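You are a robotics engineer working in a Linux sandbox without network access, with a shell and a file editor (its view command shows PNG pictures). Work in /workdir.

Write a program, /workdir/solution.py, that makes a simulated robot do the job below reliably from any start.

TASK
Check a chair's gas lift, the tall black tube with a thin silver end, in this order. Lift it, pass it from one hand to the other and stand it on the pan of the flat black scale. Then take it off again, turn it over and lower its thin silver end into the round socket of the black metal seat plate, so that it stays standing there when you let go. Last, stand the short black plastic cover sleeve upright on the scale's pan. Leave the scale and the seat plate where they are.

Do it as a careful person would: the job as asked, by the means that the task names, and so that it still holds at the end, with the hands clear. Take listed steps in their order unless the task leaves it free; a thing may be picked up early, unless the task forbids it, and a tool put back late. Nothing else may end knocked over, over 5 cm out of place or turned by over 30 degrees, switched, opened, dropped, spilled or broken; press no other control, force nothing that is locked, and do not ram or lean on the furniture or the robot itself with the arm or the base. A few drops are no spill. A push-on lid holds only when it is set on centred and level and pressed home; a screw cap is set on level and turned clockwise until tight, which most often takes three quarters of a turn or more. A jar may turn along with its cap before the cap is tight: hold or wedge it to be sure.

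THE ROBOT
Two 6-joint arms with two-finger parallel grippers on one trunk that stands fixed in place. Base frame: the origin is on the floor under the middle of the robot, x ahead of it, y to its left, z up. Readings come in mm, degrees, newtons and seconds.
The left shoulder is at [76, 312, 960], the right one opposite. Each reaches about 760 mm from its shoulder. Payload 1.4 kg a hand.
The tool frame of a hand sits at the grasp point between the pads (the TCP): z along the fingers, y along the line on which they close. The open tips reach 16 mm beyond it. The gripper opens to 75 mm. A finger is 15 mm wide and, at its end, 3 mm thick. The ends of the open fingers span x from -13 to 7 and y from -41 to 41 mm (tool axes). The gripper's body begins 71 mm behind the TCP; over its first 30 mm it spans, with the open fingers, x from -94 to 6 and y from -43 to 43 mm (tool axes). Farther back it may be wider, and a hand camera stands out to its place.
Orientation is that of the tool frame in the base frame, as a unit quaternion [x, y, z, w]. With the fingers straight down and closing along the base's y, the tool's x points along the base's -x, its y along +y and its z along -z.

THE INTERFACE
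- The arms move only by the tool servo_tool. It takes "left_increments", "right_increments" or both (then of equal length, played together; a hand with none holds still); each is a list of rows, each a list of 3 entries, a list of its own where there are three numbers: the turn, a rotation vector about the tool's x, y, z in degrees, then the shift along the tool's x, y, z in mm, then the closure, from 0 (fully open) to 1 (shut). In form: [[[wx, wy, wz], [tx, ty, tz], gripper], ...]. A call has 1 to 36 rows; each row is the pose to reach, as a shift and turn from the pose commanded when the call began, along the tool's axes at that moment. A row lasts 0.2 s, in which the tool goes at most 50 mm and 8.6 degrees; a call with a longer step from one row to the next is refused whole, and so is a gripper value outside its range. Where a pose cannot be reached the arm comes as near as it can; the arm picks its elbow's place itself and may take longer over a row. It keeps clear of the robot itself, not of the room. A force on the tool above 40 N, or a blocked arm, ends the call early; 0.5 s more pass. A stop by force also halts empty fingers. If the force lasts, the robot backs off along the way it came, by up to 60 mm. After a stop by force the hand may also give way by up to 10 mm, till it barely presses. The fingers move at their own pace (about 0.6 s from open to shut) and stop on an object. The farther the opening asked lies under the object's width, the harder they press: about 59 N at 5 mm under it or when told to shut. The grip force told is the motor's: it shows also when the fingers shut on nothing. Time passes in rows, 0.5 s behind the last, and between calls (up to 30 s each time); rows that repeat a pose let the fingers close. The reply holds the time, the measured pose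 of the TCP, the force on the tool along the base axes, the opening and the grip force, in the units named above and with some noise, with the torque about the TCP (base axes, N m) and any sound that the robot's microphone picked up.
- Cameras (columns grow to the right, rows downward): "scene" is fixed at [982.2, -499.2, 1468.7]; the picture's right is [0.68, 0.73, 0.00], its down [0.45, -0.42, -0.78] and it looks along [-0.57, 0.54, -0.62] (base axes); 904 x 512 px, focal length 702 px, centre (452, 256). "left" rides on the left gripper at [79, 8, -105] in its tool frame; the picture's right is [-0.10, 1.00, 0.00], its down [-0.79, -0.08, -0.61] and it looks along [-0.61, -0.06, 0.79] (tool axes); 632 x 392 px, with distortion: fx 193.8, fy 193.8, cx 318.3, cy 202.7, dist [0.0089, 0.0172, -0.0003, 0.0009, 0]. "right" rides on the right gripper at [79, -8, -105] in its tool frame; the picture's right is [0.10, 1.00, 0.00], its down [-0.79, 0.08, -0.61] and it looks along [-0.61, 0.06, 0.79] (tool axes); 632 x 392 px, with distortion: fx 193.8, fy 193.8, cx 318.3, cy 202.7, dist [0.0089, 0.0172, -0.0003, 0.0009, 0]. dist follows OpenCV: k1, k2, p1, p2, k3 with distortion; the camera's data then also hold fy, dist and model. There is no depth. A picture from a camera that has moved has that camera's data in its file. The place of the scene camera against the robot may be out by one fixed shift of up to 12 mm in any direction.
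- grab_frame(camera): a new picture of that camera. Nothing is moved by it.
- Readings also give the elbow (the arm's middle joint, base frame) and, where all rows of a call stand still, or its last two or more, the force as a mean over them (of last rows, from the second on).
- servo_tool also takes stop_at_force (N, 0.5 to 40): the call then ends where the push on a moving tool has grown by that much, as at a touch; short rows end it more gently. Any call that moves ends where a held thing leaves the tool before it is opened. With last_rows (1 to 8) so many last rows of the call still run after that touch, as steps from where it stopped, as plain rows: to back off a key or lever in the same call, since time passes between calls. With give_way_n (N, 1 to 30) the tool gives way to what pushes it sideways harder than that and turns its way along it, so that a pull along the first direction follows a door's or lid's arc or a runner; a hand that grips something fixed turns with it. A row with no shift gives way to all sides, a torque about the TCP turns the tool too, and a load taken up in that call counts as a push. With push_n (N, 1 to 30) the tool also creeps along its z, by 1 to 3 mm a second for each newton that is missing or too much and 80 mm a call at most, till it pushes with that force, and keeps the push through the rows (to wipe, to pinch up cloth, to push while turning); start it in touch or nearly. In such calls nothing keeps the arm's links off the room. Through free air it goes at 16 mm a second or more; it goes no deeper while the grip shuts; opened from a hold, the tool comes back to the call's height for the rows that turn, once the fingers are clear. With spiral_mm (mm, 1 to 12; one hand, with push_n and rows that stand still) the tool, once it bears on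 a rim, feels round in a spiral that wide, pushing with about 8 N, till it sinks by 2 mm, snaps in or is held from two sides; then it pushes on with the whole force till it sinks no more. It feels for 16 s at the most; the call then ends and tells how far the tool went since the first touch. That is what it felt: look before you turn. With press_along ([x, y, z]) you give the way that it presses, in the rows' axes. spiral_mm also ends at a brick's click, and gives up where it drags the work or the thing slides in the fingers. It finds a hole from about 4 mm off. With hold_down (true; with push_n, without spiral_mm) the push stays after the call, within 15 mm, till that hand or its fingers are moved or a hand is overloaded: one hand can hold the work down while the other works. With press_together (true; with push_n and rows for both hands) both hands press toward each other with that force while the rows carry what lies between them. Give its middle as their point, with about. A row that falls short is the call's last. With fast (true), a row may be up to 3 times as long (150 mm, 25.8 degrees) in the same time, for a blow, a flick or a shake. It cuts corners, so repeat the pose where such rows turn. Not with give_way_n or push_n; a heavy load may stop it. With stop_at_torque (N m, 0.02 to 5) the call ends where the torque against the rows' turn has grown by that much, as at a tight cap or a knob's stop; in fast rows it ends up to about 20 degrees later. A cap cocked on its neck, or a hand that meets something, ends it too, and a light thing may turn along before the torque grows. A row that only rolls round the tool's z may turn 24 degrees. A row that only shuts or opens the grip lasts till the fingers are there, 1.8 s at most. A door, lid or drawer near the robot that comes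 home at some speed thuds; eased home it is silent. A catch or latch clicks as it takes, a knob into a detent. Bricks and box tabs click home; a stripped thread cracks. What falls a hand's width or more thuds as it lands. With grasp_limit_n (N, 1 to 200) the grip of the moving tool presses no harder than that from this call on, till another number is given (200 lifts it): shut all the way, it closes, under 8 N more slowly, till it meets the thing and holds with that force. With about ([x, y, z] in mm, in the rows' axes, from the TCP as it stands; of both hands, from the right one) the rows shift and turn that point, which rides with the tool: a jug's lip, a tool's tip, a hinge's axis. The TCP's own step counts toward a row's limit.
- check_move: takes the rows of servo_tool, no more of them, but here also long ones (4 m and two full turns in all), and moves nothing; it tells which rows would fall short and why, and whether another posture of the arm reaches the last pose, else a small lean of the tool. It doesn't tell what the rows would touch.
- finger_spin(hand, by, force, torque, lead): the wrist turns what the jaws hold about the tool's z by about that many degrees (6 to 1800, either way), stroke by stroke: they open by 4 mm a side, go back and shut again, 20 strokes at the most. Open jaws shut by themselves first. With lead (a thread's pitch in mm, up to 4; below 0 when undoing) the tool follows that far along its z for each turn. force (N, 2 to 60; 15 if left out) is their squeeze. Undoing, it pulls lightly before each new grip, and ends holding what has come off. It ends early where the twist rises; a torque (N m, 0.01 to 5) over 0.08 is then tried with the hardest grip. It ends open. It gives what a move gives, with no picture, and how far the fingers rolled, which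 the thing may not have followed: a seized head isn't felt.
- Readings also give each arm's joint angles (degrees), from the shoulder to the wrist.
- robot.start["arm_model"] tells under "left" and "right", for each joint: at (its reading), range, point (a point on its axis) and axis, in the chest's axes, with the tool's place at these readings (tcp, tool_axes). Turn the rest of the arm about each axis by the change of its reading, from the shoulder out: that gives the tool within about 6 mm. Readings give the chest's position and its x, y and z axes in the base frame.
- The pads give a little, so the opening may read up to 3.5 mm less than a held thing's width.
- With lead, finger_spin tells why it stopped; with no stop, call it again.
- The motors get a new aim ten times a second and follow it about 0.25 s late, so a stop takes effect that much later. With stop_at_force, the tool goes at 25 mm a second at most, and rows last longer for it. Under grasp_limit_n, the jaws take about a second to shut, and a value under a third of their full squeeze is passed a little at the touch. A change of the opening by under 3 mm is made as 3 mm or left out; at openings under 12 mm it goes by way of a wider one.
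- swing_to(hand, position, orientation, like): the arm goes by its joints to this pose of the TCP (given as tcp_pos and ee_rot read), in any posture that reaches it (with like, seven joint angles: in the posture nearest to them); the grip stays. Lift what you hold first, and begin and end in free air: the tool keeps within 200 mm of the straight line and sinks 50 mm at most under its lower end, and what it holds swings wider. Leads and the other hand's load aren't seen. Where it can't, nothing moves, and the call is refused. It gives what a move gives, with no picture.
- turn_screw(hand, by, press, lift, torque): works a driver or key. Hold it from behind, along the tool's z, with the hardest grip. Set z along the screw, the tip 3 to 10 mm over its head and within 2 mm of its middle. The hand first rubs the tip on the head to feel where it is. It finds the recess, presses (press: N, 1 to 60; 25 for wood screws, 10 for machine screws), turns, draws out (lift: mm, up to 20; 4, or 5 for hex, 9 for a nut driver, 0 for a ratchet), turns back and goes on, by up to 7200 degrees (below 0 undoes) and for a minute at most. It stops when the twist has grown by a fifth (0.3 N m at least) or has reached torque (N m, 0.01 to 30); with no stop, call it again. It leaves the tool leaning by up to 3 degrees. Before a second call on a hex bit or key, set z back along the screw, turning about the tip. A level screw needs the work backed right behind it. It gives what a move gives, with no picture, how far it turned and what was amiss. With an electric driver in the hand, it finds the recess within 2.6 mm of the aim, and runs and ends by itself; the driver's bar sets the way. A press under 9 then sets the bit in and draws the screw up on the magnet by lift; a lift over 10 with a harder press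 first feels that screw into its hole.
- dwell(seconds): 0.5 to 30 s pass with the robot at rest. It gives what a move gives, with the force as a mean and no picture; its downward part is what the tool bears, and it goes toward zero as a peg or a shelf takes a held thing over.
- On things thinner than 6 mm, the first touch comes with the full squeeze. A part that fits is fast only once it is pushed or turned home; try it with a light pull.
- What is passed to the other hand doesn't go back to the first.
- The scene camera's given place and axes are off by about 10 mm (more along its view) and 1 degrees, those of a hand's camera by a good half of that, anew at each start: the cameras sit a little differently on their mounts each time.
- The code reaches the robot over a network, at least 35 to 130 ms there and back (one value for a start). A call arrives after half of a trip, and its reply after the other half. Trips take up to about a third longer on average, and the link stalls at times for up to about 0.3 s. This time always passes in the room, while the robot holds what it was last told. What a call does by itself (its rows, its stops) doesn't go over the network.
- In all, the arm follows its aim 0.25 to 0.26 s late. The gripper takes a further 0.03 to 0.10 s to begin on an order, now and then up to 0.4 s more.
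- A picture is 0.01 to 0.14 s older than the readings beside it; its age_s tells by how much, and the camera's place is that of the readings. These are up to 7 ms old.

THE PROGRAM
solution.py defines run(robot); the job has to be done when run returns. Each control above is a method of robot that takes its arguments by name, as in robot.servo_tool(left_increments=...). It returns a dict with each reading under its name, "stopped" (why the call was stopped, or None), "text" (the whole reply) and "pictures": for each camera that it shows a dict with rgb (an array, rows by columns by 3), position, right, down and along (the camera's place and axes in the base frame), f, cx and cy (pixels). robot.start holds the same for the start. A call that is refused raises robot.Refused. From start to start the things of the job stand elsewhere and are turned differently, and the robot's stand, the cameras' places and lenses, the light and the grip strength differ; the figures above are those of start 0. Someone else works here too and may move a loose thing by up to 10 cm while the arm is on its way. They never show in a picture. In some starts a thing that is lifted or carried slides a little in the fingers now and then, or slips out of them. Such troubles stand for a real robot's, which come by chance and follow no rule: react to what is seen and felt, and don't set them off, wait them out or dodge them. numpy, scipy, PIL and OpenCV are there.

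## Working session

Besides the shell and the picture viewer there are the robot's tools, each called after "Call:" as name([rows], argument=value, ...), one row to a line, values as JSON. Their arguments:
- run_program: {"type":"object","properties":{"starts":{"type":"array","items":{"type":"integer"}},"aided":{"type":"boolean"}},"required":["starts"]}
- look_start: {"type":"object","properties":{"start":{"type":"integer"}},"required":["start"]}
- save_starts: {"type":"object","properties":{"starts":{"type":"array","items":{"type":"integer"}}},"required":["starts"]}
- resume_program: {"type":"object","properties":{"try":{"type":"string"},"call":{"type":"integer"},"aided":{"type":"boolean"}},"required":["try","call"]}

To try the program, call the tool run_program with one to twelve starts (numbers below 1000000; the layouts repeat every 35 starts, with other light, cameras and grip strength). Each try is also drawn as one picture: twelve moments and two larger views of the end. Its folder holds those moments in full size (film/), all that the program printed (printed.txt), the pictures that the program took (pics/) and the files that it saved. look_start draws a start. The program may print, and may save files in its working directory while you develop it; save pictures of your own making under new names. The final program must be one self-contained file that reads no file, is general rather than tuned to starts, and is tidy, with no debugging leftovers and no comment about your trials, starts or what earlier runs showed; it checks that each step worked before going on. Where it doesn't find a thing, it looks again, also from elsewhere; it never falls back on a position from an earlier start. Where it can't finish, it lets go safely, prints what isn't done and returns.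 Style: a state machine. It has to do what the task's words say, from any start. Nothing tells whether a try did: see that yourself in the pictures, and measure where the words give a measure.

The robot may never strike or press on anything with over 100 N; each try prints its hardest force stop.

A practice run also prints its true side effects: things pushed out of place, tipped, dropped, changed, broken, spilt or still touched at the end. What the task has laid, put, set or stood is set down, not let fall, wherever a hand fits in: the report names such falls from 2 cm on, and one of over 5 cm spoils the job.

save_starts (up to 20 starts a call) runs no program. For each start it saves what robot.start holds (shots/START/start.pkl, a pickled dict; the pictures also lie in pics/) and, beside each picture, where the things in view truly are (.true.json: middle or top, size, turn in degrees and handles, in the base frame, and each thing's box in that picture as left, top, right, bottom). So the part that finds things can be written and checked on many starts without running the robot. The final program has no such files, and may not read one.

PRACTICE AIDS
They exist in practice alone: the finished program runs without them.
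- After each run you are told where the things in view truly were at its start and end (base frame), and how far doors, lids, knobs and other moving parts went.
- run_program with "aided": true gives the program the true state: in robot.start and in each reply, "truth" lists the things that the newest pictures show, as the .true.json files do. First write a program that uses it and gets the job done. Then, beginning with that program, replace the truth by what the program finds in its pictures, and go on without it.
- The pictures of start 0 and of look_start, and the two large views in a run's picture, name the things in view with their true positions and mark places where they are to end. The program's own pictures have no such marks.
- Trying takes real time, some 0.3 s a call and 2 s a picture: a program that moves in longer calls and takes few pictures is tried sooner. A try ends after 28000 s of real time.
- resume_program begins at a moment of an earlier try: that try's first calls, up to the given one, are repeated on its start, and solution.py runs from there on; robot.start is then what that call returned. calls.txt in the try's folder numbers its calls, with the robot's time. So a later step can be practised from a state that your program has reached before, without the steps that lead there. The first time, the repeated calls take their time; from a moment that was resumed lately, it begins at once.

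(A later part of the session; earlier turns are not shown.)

```bash
cd /workdir && cat src/h_job.py
```

```text
# ---------------------------------------------------------------- the job

# Grips, each with a cost. ROD_UP and ROD_DOWN take the tube so that the hand is at ease with that end up or down.
BY_THE_ROD = [(grip_of(235, dip, 6), cost) for dip, cost in ((40, 0), (28, 4), (52, 4))]
ROD_UP = [(grip_of(128, dip, depth), (dip - 18) / 3 - (depth + 2) / 2) for dip in (18, 30) for depth in (-2, -9)]
ROD_DOWN = [(grip_of(112, dip, depth, True), abs(dip - 18) / 4 - (depth + 2) / 2) for dip in (18, 11, 27) for depth in (-2, -9)]
ROUND_THE_COVER = [(grip_of(height, dip, depth), (45 - dip) / 10 + (3 - depth) / 4 + max(-14 - depth, 0) ** 2 / 12)
                   for height, dip in ((34, 45), (40, 34), (51, 26), (60, 21), (64.5, 18.5))
                   for depth in (3, -4, -10, -15, -19, -23, -26, -28)]
FALLEN_COVER = [(grip_of(height, dip, depth, flipped), 9 - dip / 12 - depth / 4)
                for height in (18, 46) for flipped in (False, True)
                for dip, depth in ((0, -2), (0, -12), (-20, -6), (-40, -2), (-40, -12), (-55, -8), (-64, -15))]
FALLEN_LIFT = [(grip_of(Lift.BALANCE, dip, depth, flipped), abs(dip) / 15 - depth / 2)
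               for dip in (0, 25, -25, 45, -45, 60) for depth in (-2, -10) for flipped in (False, True)]
BY_AN_END = [(grip_of(height, dip, -11, flipped), abs(dip) / 15) for height in (230, 265, 35)
             for dip in (0, 25, -25, 50, -50) for flipped in (False, True)]
SURE_HOLD = -16.0


class Job(Hands):
    """A state machine: each state is a method that gives the next one.

    Most of them return to decide, which goes by how things stand, so the work is taken up again
    at the right step after any trouble."""

    AGAINST_THE_ROOM = ([0, -10, -20, 15, 0, 0], [40, -10, -15, 25, 0, 0], [20, -5, -10, 40, 0, 0])
    OVER_THE_TABLE = ([-12, 8, -10, 85, 0, 0], [24, 12, -12, 85, 0, 0], [0, 30, -38, 85, 0, 0], [55, 0, -10, 85, 0, 0])
    MOST_STEPS, MOST_TROUBLES, MOST_FETCHES, INSERTIONS_PER_GRIP = 120, 18, 8, 4

    def __init__(self, robot):
        super().__init__(robot)
        self.mishaps = (Trouble, robot.Refused, ArithmeticError, LookupError, ValueError)
        self.passed = self.weighed = self.seated = self.covered = False
        self.fetches = self.insertions = 0

    @property
    def lift(self):
        return self.world.things[Lift]

    @property
    def cover(self):
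        return self.world.things[Cover]

    @property
    def holder(self):
        return next((arm for arm in self.arms if arm.load is not None), None)

    def run(self):
        state, troubles = self.survey, 0
        for _ in range(self.MOST_STEPS):
            try:
                state = state()
            except self.mishaps as trouble:
                print(f"Trouble in {state.__name__}: {trouble}")
                state, troubles = self.recover, troubles + 1
            if state is None:
                return print("The gas lift is weighed and stands in the socket; the cover sleeve stands on the scale.")
            if troubles > self.MOST_TROUBLES:
                break
        self.give_up()

    def decide(self):
        world, arm = self.world, self.holder
        if world.missing():
            return self.search
        if not world.bare.any():
            return self.chart
        self.seated = self.weighed and world.in_socket()
        self.covered = self.covered and self.seated and world.on_pan(self.cover)
        if arm is None:
            return self.inspect if self.covered else self.take_cover if self.seated else self.take_lift
        if arm.load is self.cover:
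            return self.stand_cover
        rod_down, height = arm.load.local()[0, 2] > 0, height_of(arm.load.local())
        if rod_down:
            return self.fetch_cover if self.weighed else self.lay_down
        if not self.passed:
            return self.pass_over if arm is self.left and height > Lift.TUBE else self.stand_aside
        return self.lay_down if self.weighed and abs(height - Lift.BALANCE) < 35 else self.weigh

    # -- finding things

    def survey(self):
        """Calibrate the cameras and find the things in the scene camera's picture."""
        world = self.world
        world.register_scene()
        for shape in world.missing():
            fit, T = world.find(shape, world.views["scene"])
            if fit > PLAIN:
                world.rest(shape, T, 6)
        self.look()
        for arm in self.arms:
            pictures, postures = [self.robot.start["pictures"][arm.name]], list(self.AGAINST_THE_ROOM)
            while world.calibrate_mount(arm, pictures) < 0.88 and postures:
                self.go(arm, self.mirrored(arm, postures.pop()))
                pictures.append(self.robot.grab_frame(camera=arm.name)["pictures"][arm.name])
        self.look(*self.arms)
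        return self.decide

    def search(self):
        """Look for what is missing with all cameras, from here and then from elsewhere."""
        world = self.world
        guesses = {shape: [] for shape in world.missing()}
        for arm, q in [(None, None)] + [(arm, q) for q in self.OVER_THE_TABLE for arm in self.arms]:
            if arm is not None and arm.load is None:
                self.park(arm.other)
                self.go(arm, self.mirrored(arm, q))
            self.look(*self.arms)
            for shape in world.missing():
                guesses[shape] += [guess for view in world.views.values() if (guess := world.seek(shape, view))[0] > LIKELY]
                if any(fit > PLAIN for fit, _ in guesses[shape]):
                    world.adopt(shape, guesses[shape])
            if not world.missing():
                break
        for shape in world.missing():
            if not guesses[shape]:
                raise Trouble(f"the {shape.name} isn't to be found")
            world.adopt(shape, guesses[shape])
        self.look(*self.arms)
        return self.decide

    def chart(self):
        """Map the bare table, where the lift can be laid down for a new grip."""
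        self.world.remember_scene()
        for q in self.OVER_THE_TABLE[:2]:
            for view in self.world.views.values():
                self.world.map_table(view)
            self.go(self.right, self.mirrored(self.right, q))
            self.look(self.right)
        self.world.map_table(self.world.views["right"])
        return self.decide

    # -- the gas lift

    def grips_for_the_socket(self):
        """ROD_DOWN, with the costs raised by how hard each grip makes it to reach the socket."""
        seat = spun(self.world.seat(), SPINS)
        return [(grip, cost + ENOUGH - ease(self.right, seat @ inverse(grip), (self.lift.shape, grip)).max())
                for grip, cost in ROD_DOWN]

    def take_lift(self):
        left, right, stands = self.left, self.right, upright(self.lift.world())
        kinds = [ROD_UP, ROD_DOWN] + [FALLEN_LIFT] * (not stands)
        if self.passed:
            ways = [(right, self.grips_for_the_socket())] * (self.weighed and not stands)
            ways += [(arm, grips) for arm in (right, left) for grips in kinds]
        else:
            ways = [(left, BY_THE_ROD)] * stands + [(arm, grips) for grips in kinds for arm in (left, right)]
        for arm, grips in ways:
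            _, grip, spin = self.hold_for(arm, self.lift, grips)
            if grip is not None:
                if arm is left:
                    self.passed = self.weighed = False
                self.take(arm, self.lift, grip, spin)
                return self.decide
        return self.drag_lift

    def drag_lift(self):
        """The lift has rolled where it can't be lifted, so pinch one of its ends and drag it to a better place."""
        world, lift = self.world, self.lift
        holds = [(arm, *self.hold_for(arm, lift, BY_AN_END)) for arm in self.arms]
        arm, _, grip, spin = max(holds, key=lambda hold: hold[1])
        if grip is None or upright(lift.world()):
            world.forget(lift)
            raise Trouble("no hand reaches the gas lift")
        end = self.drag_goal(arm, spun(lift.world(), spin), grip)
        self.park(arm.other)
        self.close_on(arm, lift, grip, spin)
        play({arm: arm.shift_load(0.4)})
        arm.line(end @ inverse(grip), 8.0, free=False)
        play({arm: arm.shift_load(0.0)})
        self.let_go(arm, end, 15)
        return self.decide

    def drag_goal(self, arm, start, grip):
        """A pose to which the lying lift can be dragged without pushing anything, and where it is easy to take."""
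        world, shape, heights = self.world, self.lift.shape, np.linspace(15, Lift.LENGTH - 15, 6)
        pinch = apply(start, height_of(grip) * UP)
        ways = turn_about(2, np.arange(-120, 121, 15)) @ unit((arm.kin.foot - pinch) * [1, 1, 0])
        moves = [(mm * way, turn) for mm in range(50, 260, 40) for way in ways for turn in range(-75, 76, 25)]
        sweep = np.array([[shifted(turned(start, rot(share * turn * UP), pinch), share * shift) for shift, turn in moves]
                          for share in (0.2, 0.45, 0.7, 1)])
        points = along(sweep, heights)
        beside = world.off_flats(points.reshape(-1, 3)).reshape(points.shape[:-1])
        clear = (beside > np.minimum(world.off_flats(along(start, heights)) - 2, 32)).all((0, 2))
        easy = np.max([ease(hand, spun(sweep[-1], spin) @ inverse(grips[0][0])) for hand in self.arms
                       for grips in (ROD_UP, ROD_DOWN) for spin in spins_for(start)[:3]], axis=0)
        cost = np.maximum(70 - world.elbow_room(points[-1]).min(-1), 0) / 5 - np.minimum(easy, 10) / 2
        cost += [np.linalg.norm(shift) / 40 + abs(turn) / 25 for shift, turn in moves]
        T = sweep @ inverse(grip)
        stages = [(stage, (shape, grip)) for stage in T] + [(backed(T[-1], STANDOFF), None)]
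        score = rate(world, arm, stages, np.where(clear, cost, np.inf), gap=opening_for(self.lift, grip), skip=self.lift,
                     other_q=self.mirrored(arm.other, self.PARKED))
        if not np.isfinite(score).any():
            raise Trouble("there is no room to drag the gas lift")
        return sweep[-1, score.argmax()]

    def pan_places(self, shape, spins):
        """Places on the pan, and a cost that grows toward its edge."""
        spots = grid_of(*[np.linspace(-1, 1, 9) * (half - shape.RADIUS - 8) for half in Scale.PAN_SIZE / 2], [0])
        places = [spun(pose(None, apply(self.world.things[Scale].world(), Scale.PAN + spot)), spins) for spot in spots]
        return np.concatenate(places), np.repeat(np.linalg.norm(spots, axis=1) / 5, len(spins))

    def pass_over(self):
        """The left hand holds the lift by its rod low over or near the scale, and the right one takes the tube."""
        world, giver, taker, lift, grip = self.world, self.left, self.right, self.lift, ROD_UP[0][0]

        def take_over(place, giver_q):
            T = spun(place, SPINS) @ inverse(grip)
            cost = strain(taker, T) - ease(taker, raised(T, -60), (lift.shape, grip))
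            return rate(world, taker, [(T, None), (backed(T, STANDOFF), None)], cost, gap=OPEN, skip=lift, other_q=giver_q)

        self.park(taker)
        places, cost = self.pan_places(lift.shape, SPINS[::2])
        score = rate(world, taker, [(places @ inverse(grip), (lift.shape, grip))], cost, skip=lift, other_q=self.PARKED)
        spot, options = places[score.argmax(), :3, 3], []
        for rise, nearer in ((65, 0), (105, 0), (65, 50), (85, 110)):
            place = pose(None, spot + rise * UP + nearer * unit((giver.kin.foot - spot) * [1, 1, 0]))
            T = spun(place, SPINS[::3]) @ inverse(lift.local())
            cost = strain(giver, T) + rise / 10 + nearer / 12
            given = rate(world, giver, [(T, giver.carried()), (backed(T, STANDOFF), None)], cost)
            options += [(easy + take_over(place, q).max(), q) for easy, q in zip(given, giver.posture_for(T)[0]) if easy > -np.inf]
        best, q = max(options, key=lambda option: option[0], default=(-np.inf, None))
        if best == -np.inf:
            raise Trouble("the hands find no place to meet")
        self.go(giver, q)
        self.sight(lift, giver)
        self.close_on(taker, lift, grip, SPINS[take_over(lift.world(), giver.q).argmax()])
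        giver.load = None
        play({giver: giver.shift_load(0.0), taker: taker.shift_load(1.0)})
        giver.grip(0.0)
        self.passed = True
        giver.line(backed(giver.hand.world(), STANDOFF))
        self.sight(lift, taker, giver)
        return self.decide

    def weigh(self):
        self.park(self.left)
        try:
            lift = self.put(self.right, self.place_for(self.right, *self.pan_places(self.lift.shape, SPINS)))
        except NoPlace:
            return self.lay_down
        self.right.wait(8)
        self.weighed = self.weighed or self.world.on_pan(lift)
        return self.decide

    def free_place(self, arm, stand, taker, grip):
        """A place on the bare table for what an arm holds, where an arm can take it with another grip."""
        world, shape = self.world, arm.load.shape
        spots = world.cells[world.elbow_room(world.cells) > 30][::7 if stand else 2]
        places = np.tile(spun(np.eye(4), SPINS[::3]) if stand else lying(shape, np.arange(0, 360, 7.5)), (len(spots), 1, 1, 1))
        places[..., :3, 3] += spots[:, None]
        room = world.elbow_room(along(places, shape.BALANCE * np.array([0.1, 0.6, 1.1, 1.55, 2.35])))
        bulk_room = room[..., :4].min(-1)
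        cost = np.maximum(100 - bulk_room, 0) / 8 + np.maximum(40 - room[..., 4], 0) / 15
        cost -= 2.0 * world.views["scene"].frames(places[..., :3, 3])
        if stand:
            cost = cost - ease(taker, places @ inverse(grip), (shape, grip)).max(1, keepdims=True)
            return self.place_for(arm, places.reshape(-1, 4, 4), cost.ravel())
        places, cost, held = places[bulk_room > 30], cost[bulk_room > 30], arm.load.local()
        tipped = spun(perched(shape, places, laying_slope(arm)), -np.degrees(np.arctan2(held[2, 1], held[2, 0])))
        laid = np.max([ease(arm, spun(tipped, lean) @ inverse(held), arm.carried()) for lean in LEANS[:3]], axis=0)
        taken = np.max([self.rate_hold(taker, spun(places, lean), shape, grip, cost - laid + abs(lean) / 3)
                        for lean in LEANS[:3]], axis=0)
        keep, cost = np.argsort(-taken)[:1500], laid - taken
        return self.place_for(arm, np.concatenate([spun(tipped[keep], lean) for lean in LEANS]),
                              np.concatenate([cost[keep] + abs(lean) / 3 for lean in LEANS]))

    def stand_aside(self):
        """Stand the lift where the left hand can take it by the rod."""
        try:
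            self.put(self.holder, self.free_place(self.holder, True, self.left, BY_THE_ROD[0][0]))
        except NoPlace:
            return self.lay_down
        return self.decide

    def lay_down(self):
        """Lay the lift on the table, to take it the other way round."""
        grip = min(self.grips_for_the_socket() if self.weighed else ROD_UP, key=lambda g: g[1])[0]
        self.put(self.holder, self.free_place(self.holder, False, self.holder, grip))
        return self.decide

    def insert(self):
        """Lower the rod into the socket, with the left camera watching, and let go; failing that, take a new grip."""
        arm, lift, world = self.right, self.lift, self.world
        self.insertions += 1
        T = spun(world.seat(), SPINS) @ inverse(lift.local())
        stages = [(raised(T, 75), arm.carried()), (T, None), (backed(T, STANDOFF), None)]
        score = rate(world, arm, stages, strain(arm, T), gap=OPEN, other_q=self.PARKED)
        if not np.isfinite(score).any() or self.insertions % (self.INSERTIONS_PER_GRIP + 1) == 0:
            return self.lay_down
        spin = SPINS[score.argmax()]

        def goal(tip_height, aside=0.0):
            return shifted(spun(world.seat(tip_height), spin), aside) @ inverse(lift.local())

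        points = along(world.seat(Plate.RIM_HEIGHT), np.linspace(30, Lift.LENGTH, 6))
        self.go(arm, arm.posture_for(goal(Plate.RIM_HEIGHT + HOVER))[0])
        self.watch(self.left, points, arm.posture_for(goal(Plate.RIM_HEIGHT))[0])
        self.sight(lift, *self.arms[::-1])
        self.find_socket(goal)
        for _ in range(3):
            arm.line(goal(Plate.FLOOR_HEIGHT - 3), 7.0, free=False)
            play({arm: arm.shift_load(0.0)})
            arm.tremble()
            self.look(*self.arms)
            if np.linalg.norm(world.tip() - Plate.FLOOR_HEIGHT * UP) < 5:
                self.let_go(arm, world.seat(), 1.5)
                return self.decide
            if np.linalg.norm(world.tip()[:2]) > 15:
                break
        raise Trouble("the rod doesn't go home in the socket")

    def find_socket(self, goal, pecks=32):
        """Aim the rod's tip by sight and dip it; where it meets the rim, try again a little to the side.

        A tip that is pressed on the rim slides away from the shoulder, so the aim is a little short."""
        arm, world = self.right, self.world
        inward = unit((arm.kin.foot - world.seat()[:3, 3]) * [1, 1, 0])

        def postures(*heights):
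            return [arm.posture_for(goal(Plate.RIM_HEIGHT + height, aside))[0] for height in heights]

        for peck in range(pecks):
            aside = 0.7 * inward + 0.8 * np.sqrt(peck) * turn_about(2, 137.5 * peck)[:, 0]
            for _ in range(5):
                arm.run_up(*postures(18, 5))
                if np.linalg.norm((world.tip() - aside)[:2]) < 1.5:
                    self.look(*self.arms)
                    if np.linalg.norm((world.tip() - aside)[:2]) < 0.7:
                        break
            arm.go_on(*postures(world.tip()[2] - Plate.RIM_HEIGHT, -11))
            self.look(*self.arms)
            if world.tip()[2] < Plate.RIM_HEIGHT - 4 and np.linalg.norm(world.tip()[:2]) < 6:
                return
        raise Trouble("the rod doesn't find the socket")

    # -- the cover sleeve

    def cover_hold(self):
        """The best way to take the cover sleeve once the lift is in the socket: arm, score, grip, spin."""
        grips = ROUND_THE_COVER + FALLEN_COVER * (not upright(self.cover.world()))
        with self.world.supposing(self.lift, self.world.seat()):
            holds = [(arm, *self.hold_for(arm, self.cover, grips)) for arm in self.arms]
        return max(holds, key=lambda hold: hold[1])

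    def cover_spot(self):
        """The point on which the cover sleeve stands or lies."""
        T = self.cover.world()
        return T[:3, 3] if upright(T) else apply(T, Cover.BALANCE * UP) - Cover.RADIUS * UP

    def rake_way(self):
        """A lying sleeve goes straight only along or across its axis: the one of those ways that leads most inward."""
        ways = turn_about(2, [0, 90, 180, 270]) @ unit(self.cover.world()[:3, 2] * [1, 1, 0])
        return ways[(ways @ (self.right.kin.foot - self.cover_spot())).argmax()]

    def hook_for(self, grip):
        """The lift's pose, from the cover sleeve's spot, with the rod leaning into it or, if it lies, behind it."""
        arm, spot, stands = self.right, self.cover_spot(), upright(self.cover.world())
        outward, load = unit((spot - arm.kin.foot) * [1, 1, 0]), (self.lift.shape, grip)
        catch, slant = ((Cover.LENGTH - 20) * UP, 1 / 6) if stands else (Cover.RADIUS * UP - 66 * self.rake_way(), 1 / 2)
        leans = np.arange(0, 37, 3)
        tips = [pose(rot(lean * np.cross(outward, UP)), catch + slant * lean * outward) for lean in leans]
        hooks = np.concatenate([spun(tip @ pose(None, Lift.LENGTH * UP) @ HEAD_DOWN, SPINS) for tip in tips])
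        T = pose(None, spot) @ hooks @ inverse(grip)
        cost = np.repeat(leans / 2, len(SPINS)) + strain(arm, T)
        score = rate(self.world, arm, [(T, load), (raised(T, HOVER), load)], cost, skip=self.cover, other_q=self.PARKED)
        return hooks[score.argmax()] if np.isfinite(score).any() and self.fetches < self.MOST_FETCHES else None

    def nearer_spot(self, hook):
        """A spot on the bare table to which the cover sleeve can be drawn, and where it is easy to take."""
        world, start, stands, need = self.world, self.cover_spot(), upright(self.cover.world()), Cover.RADIUS + 8
        world.map_table(world.views["scene"])
        if stands:
            spots = world.cells[np.linalg.norm(world.cells - start, axis=1) < 220][::3]
        else:
            spots = start + np.arange(45, 100, 10)[:, None] * self.rake_way()
        spots = spots[(world.elbow_room(spots) > need * stands) & (world.off_flats((spots + start) / 2) > need)]
        if len(spots) == 0:
            return None
        shifts = np.array([pose(None, spot) for spot in spots])
        drawn = rate(world, self.right, [(shifts @ hook @ inverse(self.lift.local()), self.right.carried())],
                     np.linalg.norm(spots - start, axis=1) / 25, skip=self.cover, other_q=self.PARKED)
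        if not stands:
            return spots[np.isfinite(drawn)][-1] if np.isfinite(drawn).any() else None
        places, cost = (shifts[:, None] @ spun(np.eye(4), SPINS)).reshape(-1, 4, 4), np.repeat(-drawn, len(SPINS))
        with world.supposing(self.lift, world.seat()):
            score = np.max([self.rate_hold(arm, places, self.cover.shape, grip_of(51, 26, -4), cost) for arm in self.arms], axis=0)
        return places[score.argmax(), :3, 3] if np.isfinite(score).any() else None

    def fetch_cover(self):
        """Where the cover sleeve is too far off for a sure grip, catch it with the rod and draw it nearer."""
        arm, world, lift = self.right, self.world, self.lift
        hook = self.hook_for(lift.local()) if self.cover_hold()[1] < SURE_HOLD else None
        end = None if hook is None else self.nearer_spot(hook)
        if end is None:
            return self.insert
        self.fetches += 1

        def goal(spot, rise=0.0):
            return shifted(hook, spot + rise * UP) @ inverse(lift.local())

        start = self.cover_spot()
        self.go(arm, arm.posture_for(goal(start, HOVER + 15))[0])
        self.watch(self.left, along(shifted(hook, start), np.linspace(130, 330, 5)), arm.posture_for(goal(start))[0])
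        for rise in (HOVER - 12, 0.0):
            self.sight(lift, arm, self.left)
            arm.line(goal(self.cover_spot(), rise), 8.0, free=rise > 0)
        self.look(*self.arms)
        miss = apply(lift.world(), Lift.LENGTH * UP) - apply(shifted(hook, self.cover_spot()), Lift.LENGTH * UP)
        if miss[2] > 12 or np.linalg.norm(miss[:2]) > 30:
            raise Trouble("the rod hasn't caught the cover sleeve")
        self.park(self.left)
        arm.line(goal(end + 10 * unit(end - start)), 8.0)
        arm.line(goal(end), 6.0)
        arm.line(goal(end, HOVER + 15), 10.0)
        self.sight(world.rest(self.cover.shape, shifted(self.cover.world(), end - self.cover_spot()), 10), arm)
        return self.decide

    def take_cover(self):
        arm, _, grip, spin = self.cover_hold()
        if grip is None:
            return self.unseat
        self.take(arm, self.cover, grip, spin)
        return self.decide

    def unseat(self):
        """No hand reaches the cover sleeve, so take the lift out of the socket again to fetch it."""
        _, grip, spin = self.hold_for(self.right, self.lift, [way for way in ROD_DOWN if self.hook_for(way[0]) is not None])
        if grip is None:
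            raise Trouble("the cover sleeve is out of reach")
        self.take(self.right, self.lift, grip, spin)
        return self.decide

    def stand_cover(self):
        try:
            self.put(self.holder, self.place_for(self.holder, *self.pan_places(self.cover.shape, SPINS)))
        except NoPlace:
            return self.lay_cover_down
        self.covered = True
        return self.decide

    def lay_cover_down(self):
        """This grip can't stand the cover sleeve up, so lay it where it can be taken with a better one."""
        arm, good = self.holder, grip_of(51, 26, -4)
        for taker, grip in ((arm, good), (arm.other, good), (arm, grip_of(44, 0, -2)), (arm, grip_of(22, 0, -2, True))):
            with suppress(NoPlace):
                self.put(arm, self.free_place(arm, False, taker, grip))
                return self.decide
        raise Trouble("there is no room to lay the cover sleeve down")

    # -- the end, and trouble

    def inspect(self):
        """With the hands clear, see that both things still stand where they should."""
        for arm in self.arms:
            self.park(arm)
        self.look(*self.arms)
        for arm, body in ((self.right, self.lift), (self.left, self.cover)):
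            if not self.world.confirms(body):
                self.watch(arm, along(body.world(), np.linspace(0.3, 1.5, 4) * body.shape.BALANCE), arm.other.q)
                self.sight(body, arm)
                self.park(arm)
        return None if self.world.in_socket() and self.world.on_pan(self.cover) else self.decide

    def recover(self):
        """Let things come to rest, free the hands and see how things stand."""
        self.left.wait(5)
        for arm in self.arms:
            if arm.load is not None and not arm.holds():
                self.world.forget(arm.load)
                arm.load, arm.bearing = None, 0.0
        for arm in sorted(self.arms, key=lambda a: a.load is not None):
            if arm.load is not None:
                arm.bear_again()
            elif arm.closure:
                arm.grip(0.0)
            if self.world.missing() or clearance(self.world, arm, arm.q) < 25:
                self.draw_back(arm)
        self.look(*self.arms)
        return self.decide if self.holder is None else self.check_load

    def check_load(self):
        """See how a load is held; one that stayed standing while the fingers slid up it is let go there."""
        arm, body = self.holder, self.holder.load
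        self.look(*self.arms)
        T, foot = levelled(body.shape, body.world())
        rise = foot[2] - self.world.ground(body.shape, foot[None])[0]
        if self.world.confirms(body) and body.world()[2, 2] > 0.98 and rise < 12:
            self.set_down(arm, raised(T, -rise))
        return self.decide

    def give_up(self):
        """Set down what is held, take the hands away and tell what is left to do."""
        arm = self.holder
        if arm is not None:
            with suppress(*self.mishaps):
                grip = arm.load.local()
                self.put(arm, self.free_place(arm, arm.load.shape.LENGTH < 100, arm, grip))
        if self.holder is not None:
            with suppress(*self.mishaps):
                self.touch_down(arm, arm.load.world(), np.arange(15, 400, 15))
            self.world.forget(arm.load)
            arm.load, arm.bearing = None, 0.0
        for arm in self.arms:
            with suppress(*self.mishaps):
                arm.grip(0.0)
                self.draw_back(arm)
                self.park(arm)
        steps = {"passing the gas lift from hand to hand": self.passed, "standing it on the scale": self.weighed,
                 "standing it in the socket": self.seated, "standing the cover sleeve on the scale": self.covered}
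        print("Not done:", "; ".join(step for step, done in steps.items() if not done) or "the last check")


def run(robot):
    Job(robot).run()
```

```bash
cd /workdir && cat src/g_hands.py
```

```text
# ---------------------------------------------------------------- taking and putting

SPINS, LEANS = np.arange(-180, 180, 3.0), np.array([0, -6, 6, -12, 12.0])
STANDOFF, HOVER, OPEN = 70.0, 50.0, 75.0


def spins_for(T):
    """The turns about a thing's own axis from which a hand may come."""
    if upright(T):
        return SPINS
    down = T[:3, :3].T @ -UP
    return np.degrees(np.arctan2(down[1], down[0])) + np.r_[LEANS, -20, 20, -28, 28, -37, 37, -46, 46]


def opening_for(body, grip):
    """The fingers come wide open, except for a shallow grip on a lying thing, where the table is in their way."""
    if upright(body.world()) or inverse(grip)[0, 3] > -9.5:
        return OPEN
    return min(2 * body.shape.radius_at(height_of(grip)) + 15, OPEN)


def laying_slope(arm):
    """By how much a load has to be tipped when it is laid down, for the hand's bulk to stay off the table."""
    shape, grip = arm.carried()
    bulk = moved_capsules(inverse(grip), arm.hand_capsules()[4:])
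    ends = bulk[:, 3:6] - shape.BALANCE * UP
    rises = np.degrees(np.arctan2(-ends[:, :2] @ unit(grip[2, :2]) - bulk[:, 6], np.abs(ends[:, 2])))
    return -np.sign(ends[rises.argmin(), 2]) * max(5 - rises.min(), 0)


class Hands:
    """The skills that the job is made of."""

    PARKED = np.array([42, -15, 0, 85, 0, 0.0])

    def __init__(self, robot):
        self.robot = robot
        self.left, self.right = Arm(robot, "left"), Arm(robot, "right")
        self.left.other, self.right.other = self.right, self.left
        self.arms = (self.left, self.right)
        self.world = World(robot, {arm.name: arm for arm in self.arms})

    def mirrored(self, arm, q):
        """A posture of the left arm, for either."""
        return np.array(q, float) * ([1] * 6 if arm is self.left else [-1, 1, 1, 1, -1, -1])

    def go(self, arm, q):
        """Move to a posture by a clear way, more gently with a load; an idle arm makes room if need be."""
        if np.abs(q - arm.q).max() < 1.5:
            return
        way = find_way(self.world, arm, q)
        if way is None and arm.other.load is None:
            aside = find_way(self.world, arm.other, self.mirrored(arm.other, self.PARKED))
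            if aside is not None:
                arm.other.follow(aside)
                way = find_way(self.world, arm, q)
        if way is None:
            raise Trouble(f"the {arm.name} arm finds no clear way")
        arm.follow(way, *((32.0, 6.0) if arm.load is None else (24.0, 4.5)))

    def park(self, arm):
        self.go(arm, self.mirrored(arm, self.PARKED))

    def draw_back(self, arm):
        """Take a hand, with what it holds, straight away from what it is close to."""
        here = arm.hand.world()
        moves = [raised(here, HOVER), raised(backed(here, HOVER / 2), HOVER / 2)]
        for T in [backed(here, STANDOFF), backed(here, HOVER)] * (arm.load is None) + moves:
            room = clearance(self.world, arm, np.array([arm.q, arm.posture_for(T)[0]]))
            if ease(arm, T, arm.carried()) > -3 and room[1] > min(room[0] - 3, 5):
                return arm.line(T)

    # -- looking

    def look(self, *arms):
        """Look with the scene camera and those of some arms; things that have gone astray are trouble."""
        for arm in self.arms:
            if arm.load is not None and not arm.holds():
                raise Trouble(f"the {arm.load.shape.name} has left the fingers")
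        moved = self.world.look(*(arm.name for arm in arms))
        if moved:
            raise Trouble(f"the {moved[0].name} has been moved")
        if self.world.swap_ends():
            raise Trouble("the gas lift points the other way")

    def sight(self, body, arm, *watchers):
        """Look, and look again with an open mind, until an arm's camera bears out where a thing is."""
        for doubt, share in ((0, 0.58), (2.5, 0.52), (4, 0.45)):
            if doubt:
                arm.loosen(doubt)
                self.world.loosen(body, 4 * doubt)
            self.look(arm, *watchers)
            blind = self.world.shown(body, self.world.views[arm.name]) is None
            if self.world.confirms(body, None if blind or body.parent is not None else arm.name, share):
                return
        if body.parent is None:
            self.world.forget(body)
        raise Trouble(f"the {body.shape.name} isn't seen where it should be")

    def watch(self, arm, points, other_q):
        """Bring an arm's camera to where it sees points, out of the way of a posture of the other arm."""
        q = lookout(self.world, arm, points, other_q)
        if q is not None:
            self.go(arm, q)

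    # -- taking

    def rate_hold(self, arm, places, shape, grip, cost):
        """Score taking a thing with a grip, and lifting it, were it at each of some places."""
        T, body = places @ inverse(grip), self.world.things[type(shape)]
        stages = [(T, None), (backed(T, STANDOFF), None), (raised(T, HOVER), (shape, grip))]
        return rate(self.world, arm, stages, cost + strain(arm, T), gap=opening_for(body, grip), skip=body,
                    other_q=self.mirrored(arm.other, self.PARKED))

    def hold_for(self, arm, body, grips):
        """The best way for an arm to take a thing with one of some (grip, cost): score, grip, spin."""
        best, spins = (-np.inf, None, None), spins_for(body.world())
        for grip, cost in sorted(grips, key=lambda g: g[1]):
            if -cost > best[0]:
                score = self.rate_hold(arm, spun(body.world(), spins), body.shape, grip, cost)
                best = max(best, (score.max(), grip, spins[score.argmax()]), key=lambda hold: hold[0])
        return best

    def close_on(self, arm, body, grip, spin):
        """Come up to a thing in steps, correcting by sight, and close the fingers on it."""
        def wish():
            return spun(body.world(), spin) @ inverse(grip)

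        def goal(back):
            return arm.pose_at(arm.posture_for(backed(wish(), back))[0])

        def come_to(back, lead=0.0):
            T = goal(back)
            arm.line(shifted(T, lead), free=back > 0)
            miss = (arm.hand.world() - T)[:3, 3]
            if np.linalg.norm(miss) > 20:
                arm.sore_spots.append(arm.q)
                raise Trouble(f"the {arm.name} hand is held up")
            self.sight(body, arm, *watchers)
            if ease(arm, wish()) < -1:
                raise Trouble(f"the {body.shape.name} needs another grip")
            return miss

        watchers = [arm.other] * (body.parent is not None)
        if opening_for(body, grip) < OPEN:
            arm.grip(1 - opening_for(body, grip) / OPEN)
        above = raised(goal(STANDOFF), HOVER)
        if not watchers and gap_between(arm.hand.world(), above)[0] > 100 and ease(arm, above) > 2:
            if clearance(self.world, arm, arm.posture_for(above)[0]) > 25:
                self.go(arm, arm.posture_for(above)[0])
                self.look(arm)
        self.go(arm, arm.posture_for(goal(STANDOFF))[0])
        self.sight(body, arm, *watchers)
        come_to(32.0)
        lead = np.zeros(3)
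        for tolerance in (3.5, 4.5, 6.0, 9.0):
            lead = np.clip(lead - 0.6 * come_to(0.0, lead), -5, 5)
            if gap_between(arm.hand.world(), goal(0.0))[0] < tolerance:
                break
            arm.line(goal(28.0))
        else:
            arm.sore_spots.append(arm.q)
            raise Trouble(f"the {arm.name} hand doesn't come to rest at the {body.shape.name}")
        arm.grip(1.0, grasp_limit_n=body.shape.SQUEEZE)
        if not body.shape.fills(arm.gap, height_of(grip)):
            if body.parent is None and not arm.holds() and not self.world.confirms(body, arm.name, 0.7):
                self.world.forget(body)
            raise Trouble(f"the {arm.name} fingers didn't close on the {body.shape.name}")
        grip = inverse(arm.hand.world()) @ body.world()
        grip = turned(grip, align(grip[:3, 2], grip[:3, 2] * [1, 0, 1]), apply(grip, height_of(grip) * UP))
        grip[1, 3] = 0
        body.parent, arm.load = arm.hand, body
        body.reset(grip, slide_of(grip, 2.0))

    def take(self, arm, body, grip, spin):
        self.park(arm.other)
        self.close_on(arm, body, grip, spin)
        play({arm: arm.shift_load(1.0)})
        arm.line(raised(arm.hand.world(), HOVER))
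        self.sight(body, arm)

    # -- putting

    def place_for(self, arm, places, cost):
        """The best of some places for what an arm holds."""
        T, load = places @ inverse(arm.load.local()), arm.carried()
        stages = [(T, load), (raised(T, HOVER), load), (backed(T, STANDOFF), None)]
        score = rate(self.world, arm, stages, cost + strain(arm, T), gap=OPEN)
        if not np.isfinite(score).any():
            raise NoPlace(f"the {arm.name} arm has no place for the {arm.load.shape.name}")
        return places[score.argmax()]

    def put(self, arm, place):
        """Set what an arm holds down at a place, let go and draw back; gives the thing at rest."""
        body = arm.load
        self.go(arm, arm.posture_for(raised(place @ inverse(body.local()), HOVER))[0])
        self.sight(body, arm)
        arm.line(raised(place @ inverse(body.local()), 14))
        self.look(arm)
        return self.set_down(arm, place)

    def set_down(self, arm, place):
        """The end of putting, from just over the place."""
        body = arm.load
        self.touch_down(arm, place)
        level, (_, _, height) = levelled(body.shape, place)
        arm.hand.measured(levelled(body.shape, body.world())[1], height, 1.5)
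        arm.after_looking()
        self.look(arm)
        T, point = levelled(body.shape, body.world())
        if gap_between(level, place)[1] < 1 and gap_between(T, body.world())[1] > 3:
            arm.line(T @ inverse(body.local()), 6.0, free=False)
        return self.let_go(arm, raised(T, (height if upright(T) else TABLE + body.shape.RADIUS) - point[2]), 5)

    def touch_down(self, arm, place, depths=(9, 18, 28, 40)):
        """Lower a load onto a place until something bears it, and leave its weight to that."""
        body = arm.load
        for depth in depths:
            T = raised(place @ inverse(body.local()), -depth)
            arm.line(T, 7.0, free=False)
            if arm.hand.world()[2, 3] > T[2, 3] + 5:
                reached = shifted(place, levelled(body.shape, body.world())[1] - levelled(body.shape, place)[1])
                return play({arm: arm.shift_load(0.0, raised(reached @ inverse(body.local()), -1.5))})
        raise Trouble(f"nothing bears the {body.shape.name}")

    def let_go(self, arm, T, mm):
        """Open the fingers on a thing that rests within some mm of T, draw back and see that it stays."""
        shape, arm.load = arm.load.shape, None
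        body = self.world.rest(shape, T, mm)
        arm.grip(0.0)
        arm.loosen(0.8)
        arm.line(backed(arm.hand.world(), STANDOFF))
        self.sight(body, arm)
        return body
```

```bash
cd /workdir && cat src/c_vision.py
```

```text
# ---------------------------------------------------------------- fitting outlines to pictures

EDGE_BIAS = np.array([0.5, 0.15, 0.15])
WIDE_SEARCH = ((7, 1.1), (4, 0.7), (4, 0.35), (2, 0.2), (2, 0.08))


class Node:
    """A pose with a Gaussian prior, riding on a parent.

    The columns of root are the one-sigma ways it may deviate: a shift in mm, then a turn in
    degrees about its own origin, both in the parent's axes."""

    def __init__(self, mean, root=None, parent=None, shape=None):
        self.parent, self.shape = parent, shape
        self.reset(mean, np.zeros((6, 0)) if root is None else root)

    def reset(self, mean, root):
        self.mean, self.root = mean, root
        self.z, self.covariance = np.zeros(root.shape[1]), np.eye(root.shape[1])

    def commit(self, drift):
        """Make the fitted pose the prior, with its doubt and a drift (a root) on top."""
        variances, ways = np.linalg.eigh(self.root @ self.covariance @ self.root.T + drift @ drift.T)
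        keep = variances > 1e-8
        self.reset(self.local(), ways[:, keep] * np.sqrt(variances[keep]))

    def measured(self, point, height, sigma):
        """Take in that a point which rides on this node is at some height."""
        h = self.motion(point[None])[0, 2]
        gain = self.covariance @ h / (h @ self.covariance @ h + sigma ** 2)
        self.z, self.covariance = self.z + gain * (height - point[2]), self.covariance - np.outer(gain, h @ self.covariance)

    def local(self):
        d = self.root @ self.z
        return pose(rot(d[3:]) @ self.mean[:3, :3], self.mean[:3, 3] + d[:3])

    def world(self):
        return self.local() if self.parent is None else self.parent.world() @ self.local()

    def rides_on(self, other):
        return self is other or (self.parent is not None and self.parent.rides_on(other))

    def motion(self, points):
        """How points that ride on this node move with each of its unknowns."""
        axes = np.eye(3) if self.parent is None else self.parent.world()[:3, :3]
        shift, turn = axes @ self.root[:3], np.radians(axes @ self.root[3:])
        arm = points - self.world()[:3, 3]
        return shift + np.cross(turn.T[None], arm[:, None]).transpose(0, 2, 1)


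def spread(*sigmas, about=(0, 0, 0)):
    """A prior's root from the sigmas of x, y, z and of three turns about a point; zero locks one."""
    root = np.diag(np.array(sigmas, float))
    root[:3, 3:] = np.cross(about, np.radians(root[3:, 3:]).T).T
    return root[:, np.array(sigmas) > 0]


def segment_distance(a, b, c, d):
    """Distances between segments ab and cd (broadcast)."""
    u, v, w = b - a, d - c, a - c
    uu, vv = np.maximum((u * u).sum(-1), 1e-9), np.maximum((v * v).sum(-1), 1e-9)
    uv, uw, vw = (u * v).sum(-1), (u * w).sum(-1), (v * w).sum(-1)
    s = np.clip((uv * vw - vv * uw) / np.maximum(uu * vv - uv * uv, 1e-6), 0, 1)
    t = np.clip((uv * s + vw) / vv, 0, 1)
    s = np.clip((uv * t - uw) / uu, 0, 1)
    return np.linalg.norm(w + s[..., None] * u - t[..., None] * v, axis=-1)


def moved_capsules(T, capsules):
    """Capsules are rows of two end points and a radius."""
    return np.c_[apply(T, capsules[:, :3]), apply(T, capsules[:, 3:6]), capsules[:, 6]]


def capsule_distance(moving, fixed):
    """Distances from each moving capsule to the nearest fixed one."""
    m = moving[..., None, :]
    if len(fixed) == 0:
        return np.full(moving.shape[:-1], np.inf)
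    return (segment_distance(m[..., :3], m[..., 3:6], fixed[:, :3], fixed[:, 3:6]) - m[..., 6] - fixed[:, 6]).min(-1)


class View:
    """One picture, the node of its camera and what is known to stand in the way."""

    BINS = 24

    def __init__(self, picture, node, blockers=None):
        self.node, self.rgb = node, np.asarray(picture["rgb"])[..., :3]
        self.blockers = np.zeros((0, 7)) if blockers is None else blockers
        self.focal = np.array([picture["f"], picture.get("fy", picture["f"])], float)
        self.centre = np.array([picture["cx"], picture["cy"]], float) - 0.5
        self.dist = np.array(picture.get("dist", np.zeros(5)), float)
        grey = self.rgb.astype(np.float32) @ np.float32([0.5, 0.4, 0.1])
        self.grey, self.light = cv2.GaussianBlur(grey, (0, 0), 0.6), cv2.GaussianBlur(grey ** 2, (0, 0), 0.6)
        self.size, self.dark = np.array(self.grey.shape[::-1]), 0.55 * np.percentile(self.grey, 70)
        self.clear = np.zeros(self.grey.shape, np.uint8)
        self.clear[3:-3, 3:-3] = 1
        self.maps = {}

    def eye(self):
        return self.node.world()[:3, 3]

    def pixels(self, local):
        """Pixels of points given in the camera's axes."""
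        xy = np.clip(local[..., :2] / np.maximum(local[..., 2:], 1e-3), -4, 4)
        if self.dist.any():
            k1, k2, p1, p2, k3 = self.dist
            x, y = xy[..., 0], xy[..., 1]
            r = x * x + y * y
            xy = np.stack([x * k + 2 * p1 * x * y + p2 * (r + 2 * x * x),
                           y * k + 2 * p2 * x * y + p1 * (r + 2 * y * y)], -1)
        return np.where(local[..., 2:] > 5, xy * self.focal + self.centre, -1e4)

    def project(self, points):
        return self.pixels(apply(inverse(self.node.world()), points))

    def index(self, uv):
        ij = np.clip(np.rint(uv), 0, self.size - 1).astype(np.intp)
        return ij[..., 1], ij[..., 0]

    def frames(self, points):
        return self.clear[self.index(self.project(points))] > 0

    def sees(self, points, blockers=None):
        """Which points lie in the picture with nothing known in front of them."""
        seen = self.frames(points)
        caps = self.blockers if blockers is None else np.r_[self.blockers, blockers]
        if len(caps) and seen.any():
            d = segment_distance(self.eye(), points[seen][:, None], caps[:, :3], caps[:, 3:6])
            seen[seen] = (d > caps[:, 6]).all(1)
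        return seen

    def normals(self, points, tangents, outward):
        """Pixels of outline points and the outline's outward normals in the picture."""
        uv = self.project(points)
        t = unit(self.project(points + 0.2 * tangents) - uv)
        n = np.stack([t[..., 1], -t[..., 0]], -1)
        return uv, n * np.sign((n * (self.project(points + 0.2 * outward) - uv)).sum(-1, keepdims=True))

    def bins(self, normals):
        return np.rint(np.arctan2(normals[..., 1], normals[..., 0]) / (2 * np.pi) * self.BINS).astype(int) % self.BINS

    def edge_map(self, reach):
        """For each direction, how near each pixel is to an edge that gets brighter that way."""
        if reach not in self.maps:
            level = np.log(cv2.GaussianBlur(self.grey, (0, 0), 0.7) + 25)
            gx, gy = (cv2.Sobel(level, cv2.CV_32F, *d) / 8 for d in ((1, 0), (0, 1)))
            size = np.hypot(gx, gy) + 1e-6
            strength = size ** 2 / (size ** 2 + 0.07 ** 2)
            disc = cv2.getStructuringElement(cv2.MORPH_ELLIPSE, (2 * reach - 1,) * 2)
            layers = []
            for a in np.arange(self.BINS) * 2 * np.pi / self.BINS:
                match = np.exp(14 * ((gx * np.float32(np.cos(a)) + gy * np.float32(np.sin(a))) / size - 1))
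                layer = cv2.dilate(cv2.GaussianBlur(strength * match, (0, 0), 0.8), disc)
                layers.append((cv2.GaussianBlur(layer, (0, 0), 0.6 * reach) * 255).astype(np.uint8) * self.clear)
            self.maps[reach] = np.array(layers)
        return self.maps[reach]

    def find_edges(self, uv, n, reach, either=False):
        """Offsets along the normals to the likeliest edge within reach, and how clear each is."""
        steps = np.arange(-reach - 1, reach + 1.1, 0.5)
        line = uv[:, None] + steps[:, None] * n[:, None]
        side = np.stack([-n[:, 1], n[:, 0]], -1)[:, None]
        profile = sum(cv2.remap(self.light, (line + k * side).astype(np.float32), None, cv2.INTER_LINEAR,
                                borderMode=cv2.BORDER_REPLICATE) for k in (-1, 0, 1)) / 3
        slope = profile[:, 2:] - profile[:, :-2]
        slope = np.abs(slope) if either else slope
        contrast = 0.6 * slope / (profile[:, 1:-1] + 1500)
        mid = slope[:, 1:-1]
        peak = (mid >= slope[:, :-2]) & (mid > slope[:, 2:]) & (mid > 0)
        clarity = contrast[:, 1:-1] ** 2 / (contrast[:, 1:-1] ** 2 + 0.07 ** 2) * peak
        best = (clarity * np.exp(-0.4 * (steps[2:-2] / reach) ** 2)).argmax(1)
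        i = np.arange(len(uv))
        a, b, c = slope[i, best], slope[i, best + 1], slope[i, best + 2]
        fine = np.clip(0.5 * (a - c) / np.minimum(a - 2 * b + c, -1e-6), -0.5, 0.5)
        return steps[2:-2][best] + 0.5 * fine, clarity[i, best]


class Sighting:
    """The outline of one body in one view."""

    def __init__(self, view, body, others=()):
        self.view, self.body, self.others = view, body, others

    def trace(self):
        """Work out which outline points should show, about two pixels apart."""
        view, T = self.view, self.body.world()
        local, tangents, outward = self.body.shape.outline(apply(inverse(T), view.eye()))
        points, tangents = apply(T, local), tangents @ T[:3, :3].T
        uv, n = view.normals(points, tangents, outward @ T[:3, :3].T)
        if isinstance(self.body.shape, Fingers):
            keep = np.ones(len(uv), bool)
        else:
            keep = view.sees(points, np.concatenate(
                [np.zeros((0, 7))] + [moved_capsules(o.world(), o.shape.capsules) for o in self.others]))
        cells = (np.floor(uv / 2.5) @ [1, 4096]) * 8 + view.bins(n) // 4
        keep &= np.isin(np.arange(len(uv)), np.unique(cells, return_index=True)[1])
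        self.local, self.uv, self.n = local[keep], uv[keep], n[keep]
        return len(self.local)

    def measure(self, reach):
        self.edge, self.clarity = np.zeros((0, 2)), np.zeros(0)
        if self.trace():
            offset, self.clarity = self.view.find_edges(self.uv, self.n, reach, self.body.shape.either_way)
            self.edge = self.uv + offset[:, None] * self.n

    def flow(self, nodes):
        """Pixels of the outline points and how they move with the unknowns of the nodes."""
        points = apply(self.body.world(), self.local)
        uv = self.view.project(points[None] + 0.1 * np.eye(4, 3, -1)[:, None])
        slope = (uv[1:] - uv[0]).transpose(1, 2, 0) / 0.1
        parts = [(int(self.body.rides_on(k)) - int(self.view.node.rides_on(k))) for k in nodes]
        return uv[0], np.concatenate([sign * slope @ k.motion(points) if sign else np.zeros((len(points), 2, len(k.z)))
                                      for sign, k in zip(parts, nodes)], 2)

    def support(self):
        """How many outline points lie on an edge, how many should show, and how many are lost in the dark."""
        self.measure(2)
        distance = np.linalg.norm(apply(self.body.world(), self.local) - self.view.eye(), axis=1)
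        slack = np.clip(self.body.shape.gloss * self.view.focal[0] / distance, 0.8, 1.4)
        hits = np.minimum(self.clarity * 2, 1) * np.exp(-0.5 * ((self.edge - self.uv) ** 2).sum(1) / slack ** 2)
        sides = [self.view.grey[self.view.index(self.uv + step * self.n)] for step in (-3, 3)]
        return hits.sum(), len(hits), (1 - hits) @ (np.maximum(*sides) < self.view.dark)


def support(sightings):
    return np.sum([s.support() for s in sightings], axis=0)


def advance(nodes, step):
    for node in nodes:
        node.z, step = node.z + step[:len(node.z)], step[len(node.z):]


def refine(sightings, nodes, reaches=(5, 3, 2, 2)):
    """Pull the nodes onto the edges; each is left with the covariance of its unknowns.

    A whole outline may look swollen or shifted by a part of a pixel, and that is allowed for."""
    for reach in reaches:
        for s in sightings:
            s.measure(reach)
        for _ in range(3):
            z = np.concatenate([k.z for k in nodes])
            H, g = np.eye(len(z)), -z
            for s in sightings:
                if len(s.local):
                    uv, flow = s.flow(nodes)
                    J, miss = np.einsum("ni,nik->nk", s.n, flow), ((s.edge - uv) * s.n).sum(1)
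                    w = s.clarity / (1 + (miss / (0.35 * reach)) ** 2) ** 2 / (0.35 * reach) ** 2
                    bias = EDGE_BIAS * np.c_[np.ones(len(w)), s.n]
                    both = np.c_[J, miss].T * w
                    sums = both @ np.c_[J, miss] - both @ bias @ np.linalg.solve((bias.T * w) @ bias + np.eye(3), (both @ bias).T)
                    H, g = H + sums[:-1, :-1], g + sums[:-1, -1]
            advance(nodes, np.linalg.solve(H, g))
    covariance, ends = np.linalg.inv(H), np.cumsum([len(k.z) for k in nodes])
    for node, end in zip(nodes, ends):
        node.covariance = covariance[end - len(node.z):end, end - len(node.z):end]


def search(sightings, nodes, rounds=((4, 1.0), (4, 0.45), (2, 0.25), (2, 0.1)), tries=2500):
    """Look through the nodes' priors for where the outlines lie best on edges."""
    random = np.random.default_rng(0)
    for reach, width in rounds:
        live = [s for s in sightings if s.trace()]
        if not live:
            return
        z = np.concatenate([k.z for k in nodes])
        steps = random.normal(size=(tries, len(z))) * width * random.uniform(0.3, 1.3, (tries, 1))
        steps[0] = 0
        score = -0.5 * ((z + steps) ** 2).sum(1)
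        for s in live:
            stride = len(s.local) // 90 + 1
            uv, flow = (a[::stride] for a in s.flow(nodes))
            rows, cols = s.view.index(uv + (flow @ steps.T).transpose(2, 0, 1))
            score += s.view.edge_map(reach)[s.view.bins(s.n[::stride]), rows, cols].sum(1) * stride / 255
        advance(nodes, steps[score.argmax()])


def blackness(view, body):
    """The share of a body's black faces that is clearly darker than the table round it."""
    T = body.world()
    points = apply(T, body.shape.black)
    points = points[view.sees(points)]
    ring = turn_about(2, np.arange(0, 360, 10))[:, :, 0] * np.tile([120, 200], 18)[:, None] + [T[0, 3], T[1, 3], TABLE]
    ring = ring[view.sees(ring)]
    if len(points) == 0 or len(ring) == 0:
        return 0.0
    table = np.percentile(view.grey[view.index(view.project(ring))], 65)
    return float(np.mean(view.grey[view.index(view.project(points))] < 0.7 * table))


def scan(view, shape, rests, area, ground, count=8, step=8.0, tile=128.0):
    """The places where the shape's outline best meets edges.

    rests are the poses to try at each spot; ground gives the spots' heights, nan where there is no room."""
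    to_camera, edges, found = inverse(view.node.world()), view.edge_map(4), []
    offsets = grid_of(*[np.arange(-tile / 2, tile / 2, step)] * 2, [0])
    for centre in grid_of(np.arange(area[0], area[1], tile) + tile / 2, np.arange(area[2], area[3], tile) + tile / 2, [TABLE]):
        rise = ground(centre + offsets) - TABLE
        spots = (offsets + rise[:, None] * UP)[np.isfinite(rise)]
        if len(spots) == 0 or not view.sees(centre + 1.5 * offsets[::7] + 20 * UP).any():
            continue
        for rest in rests:
            T = shifted(rest, centre)
            outline = shape.rough_outline(apply(inverse(T), view.eye()))
            if len(outline[0]) == 0:
                continue
            points, tangents, outward = only(outline, np.linspace(0, len(outline[0]) - 1, 40).astype(int))
            points = apply(T, points)
            bins = view.bins(view.normals(points, tangents @ T[:3, :3].T, outward @ T[:3, :3].T)[1])
            local = apply(to_camera, points).astype(np.float32) + (spots @ to_camera[:3, :3].T).astype(np.float32)[:, None]
            rows, cols = view.index(view.pixels(local))
            score = edges[bins, rows, cols].sum(1) / np.maximum(view.clear[rows, cols].sum(1), 28)
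            found.append((score.max(), shifted(T, spots[score.argmax()])))
    best = []
    for _, T in sorted(found, key=lambda f: -f[0]):
        if all(d > 30 or a > 20 for d, a in (gap_between(T, B) for B in best)):
            best.append(T)
        if len(best) == count:
            break
    return best
```

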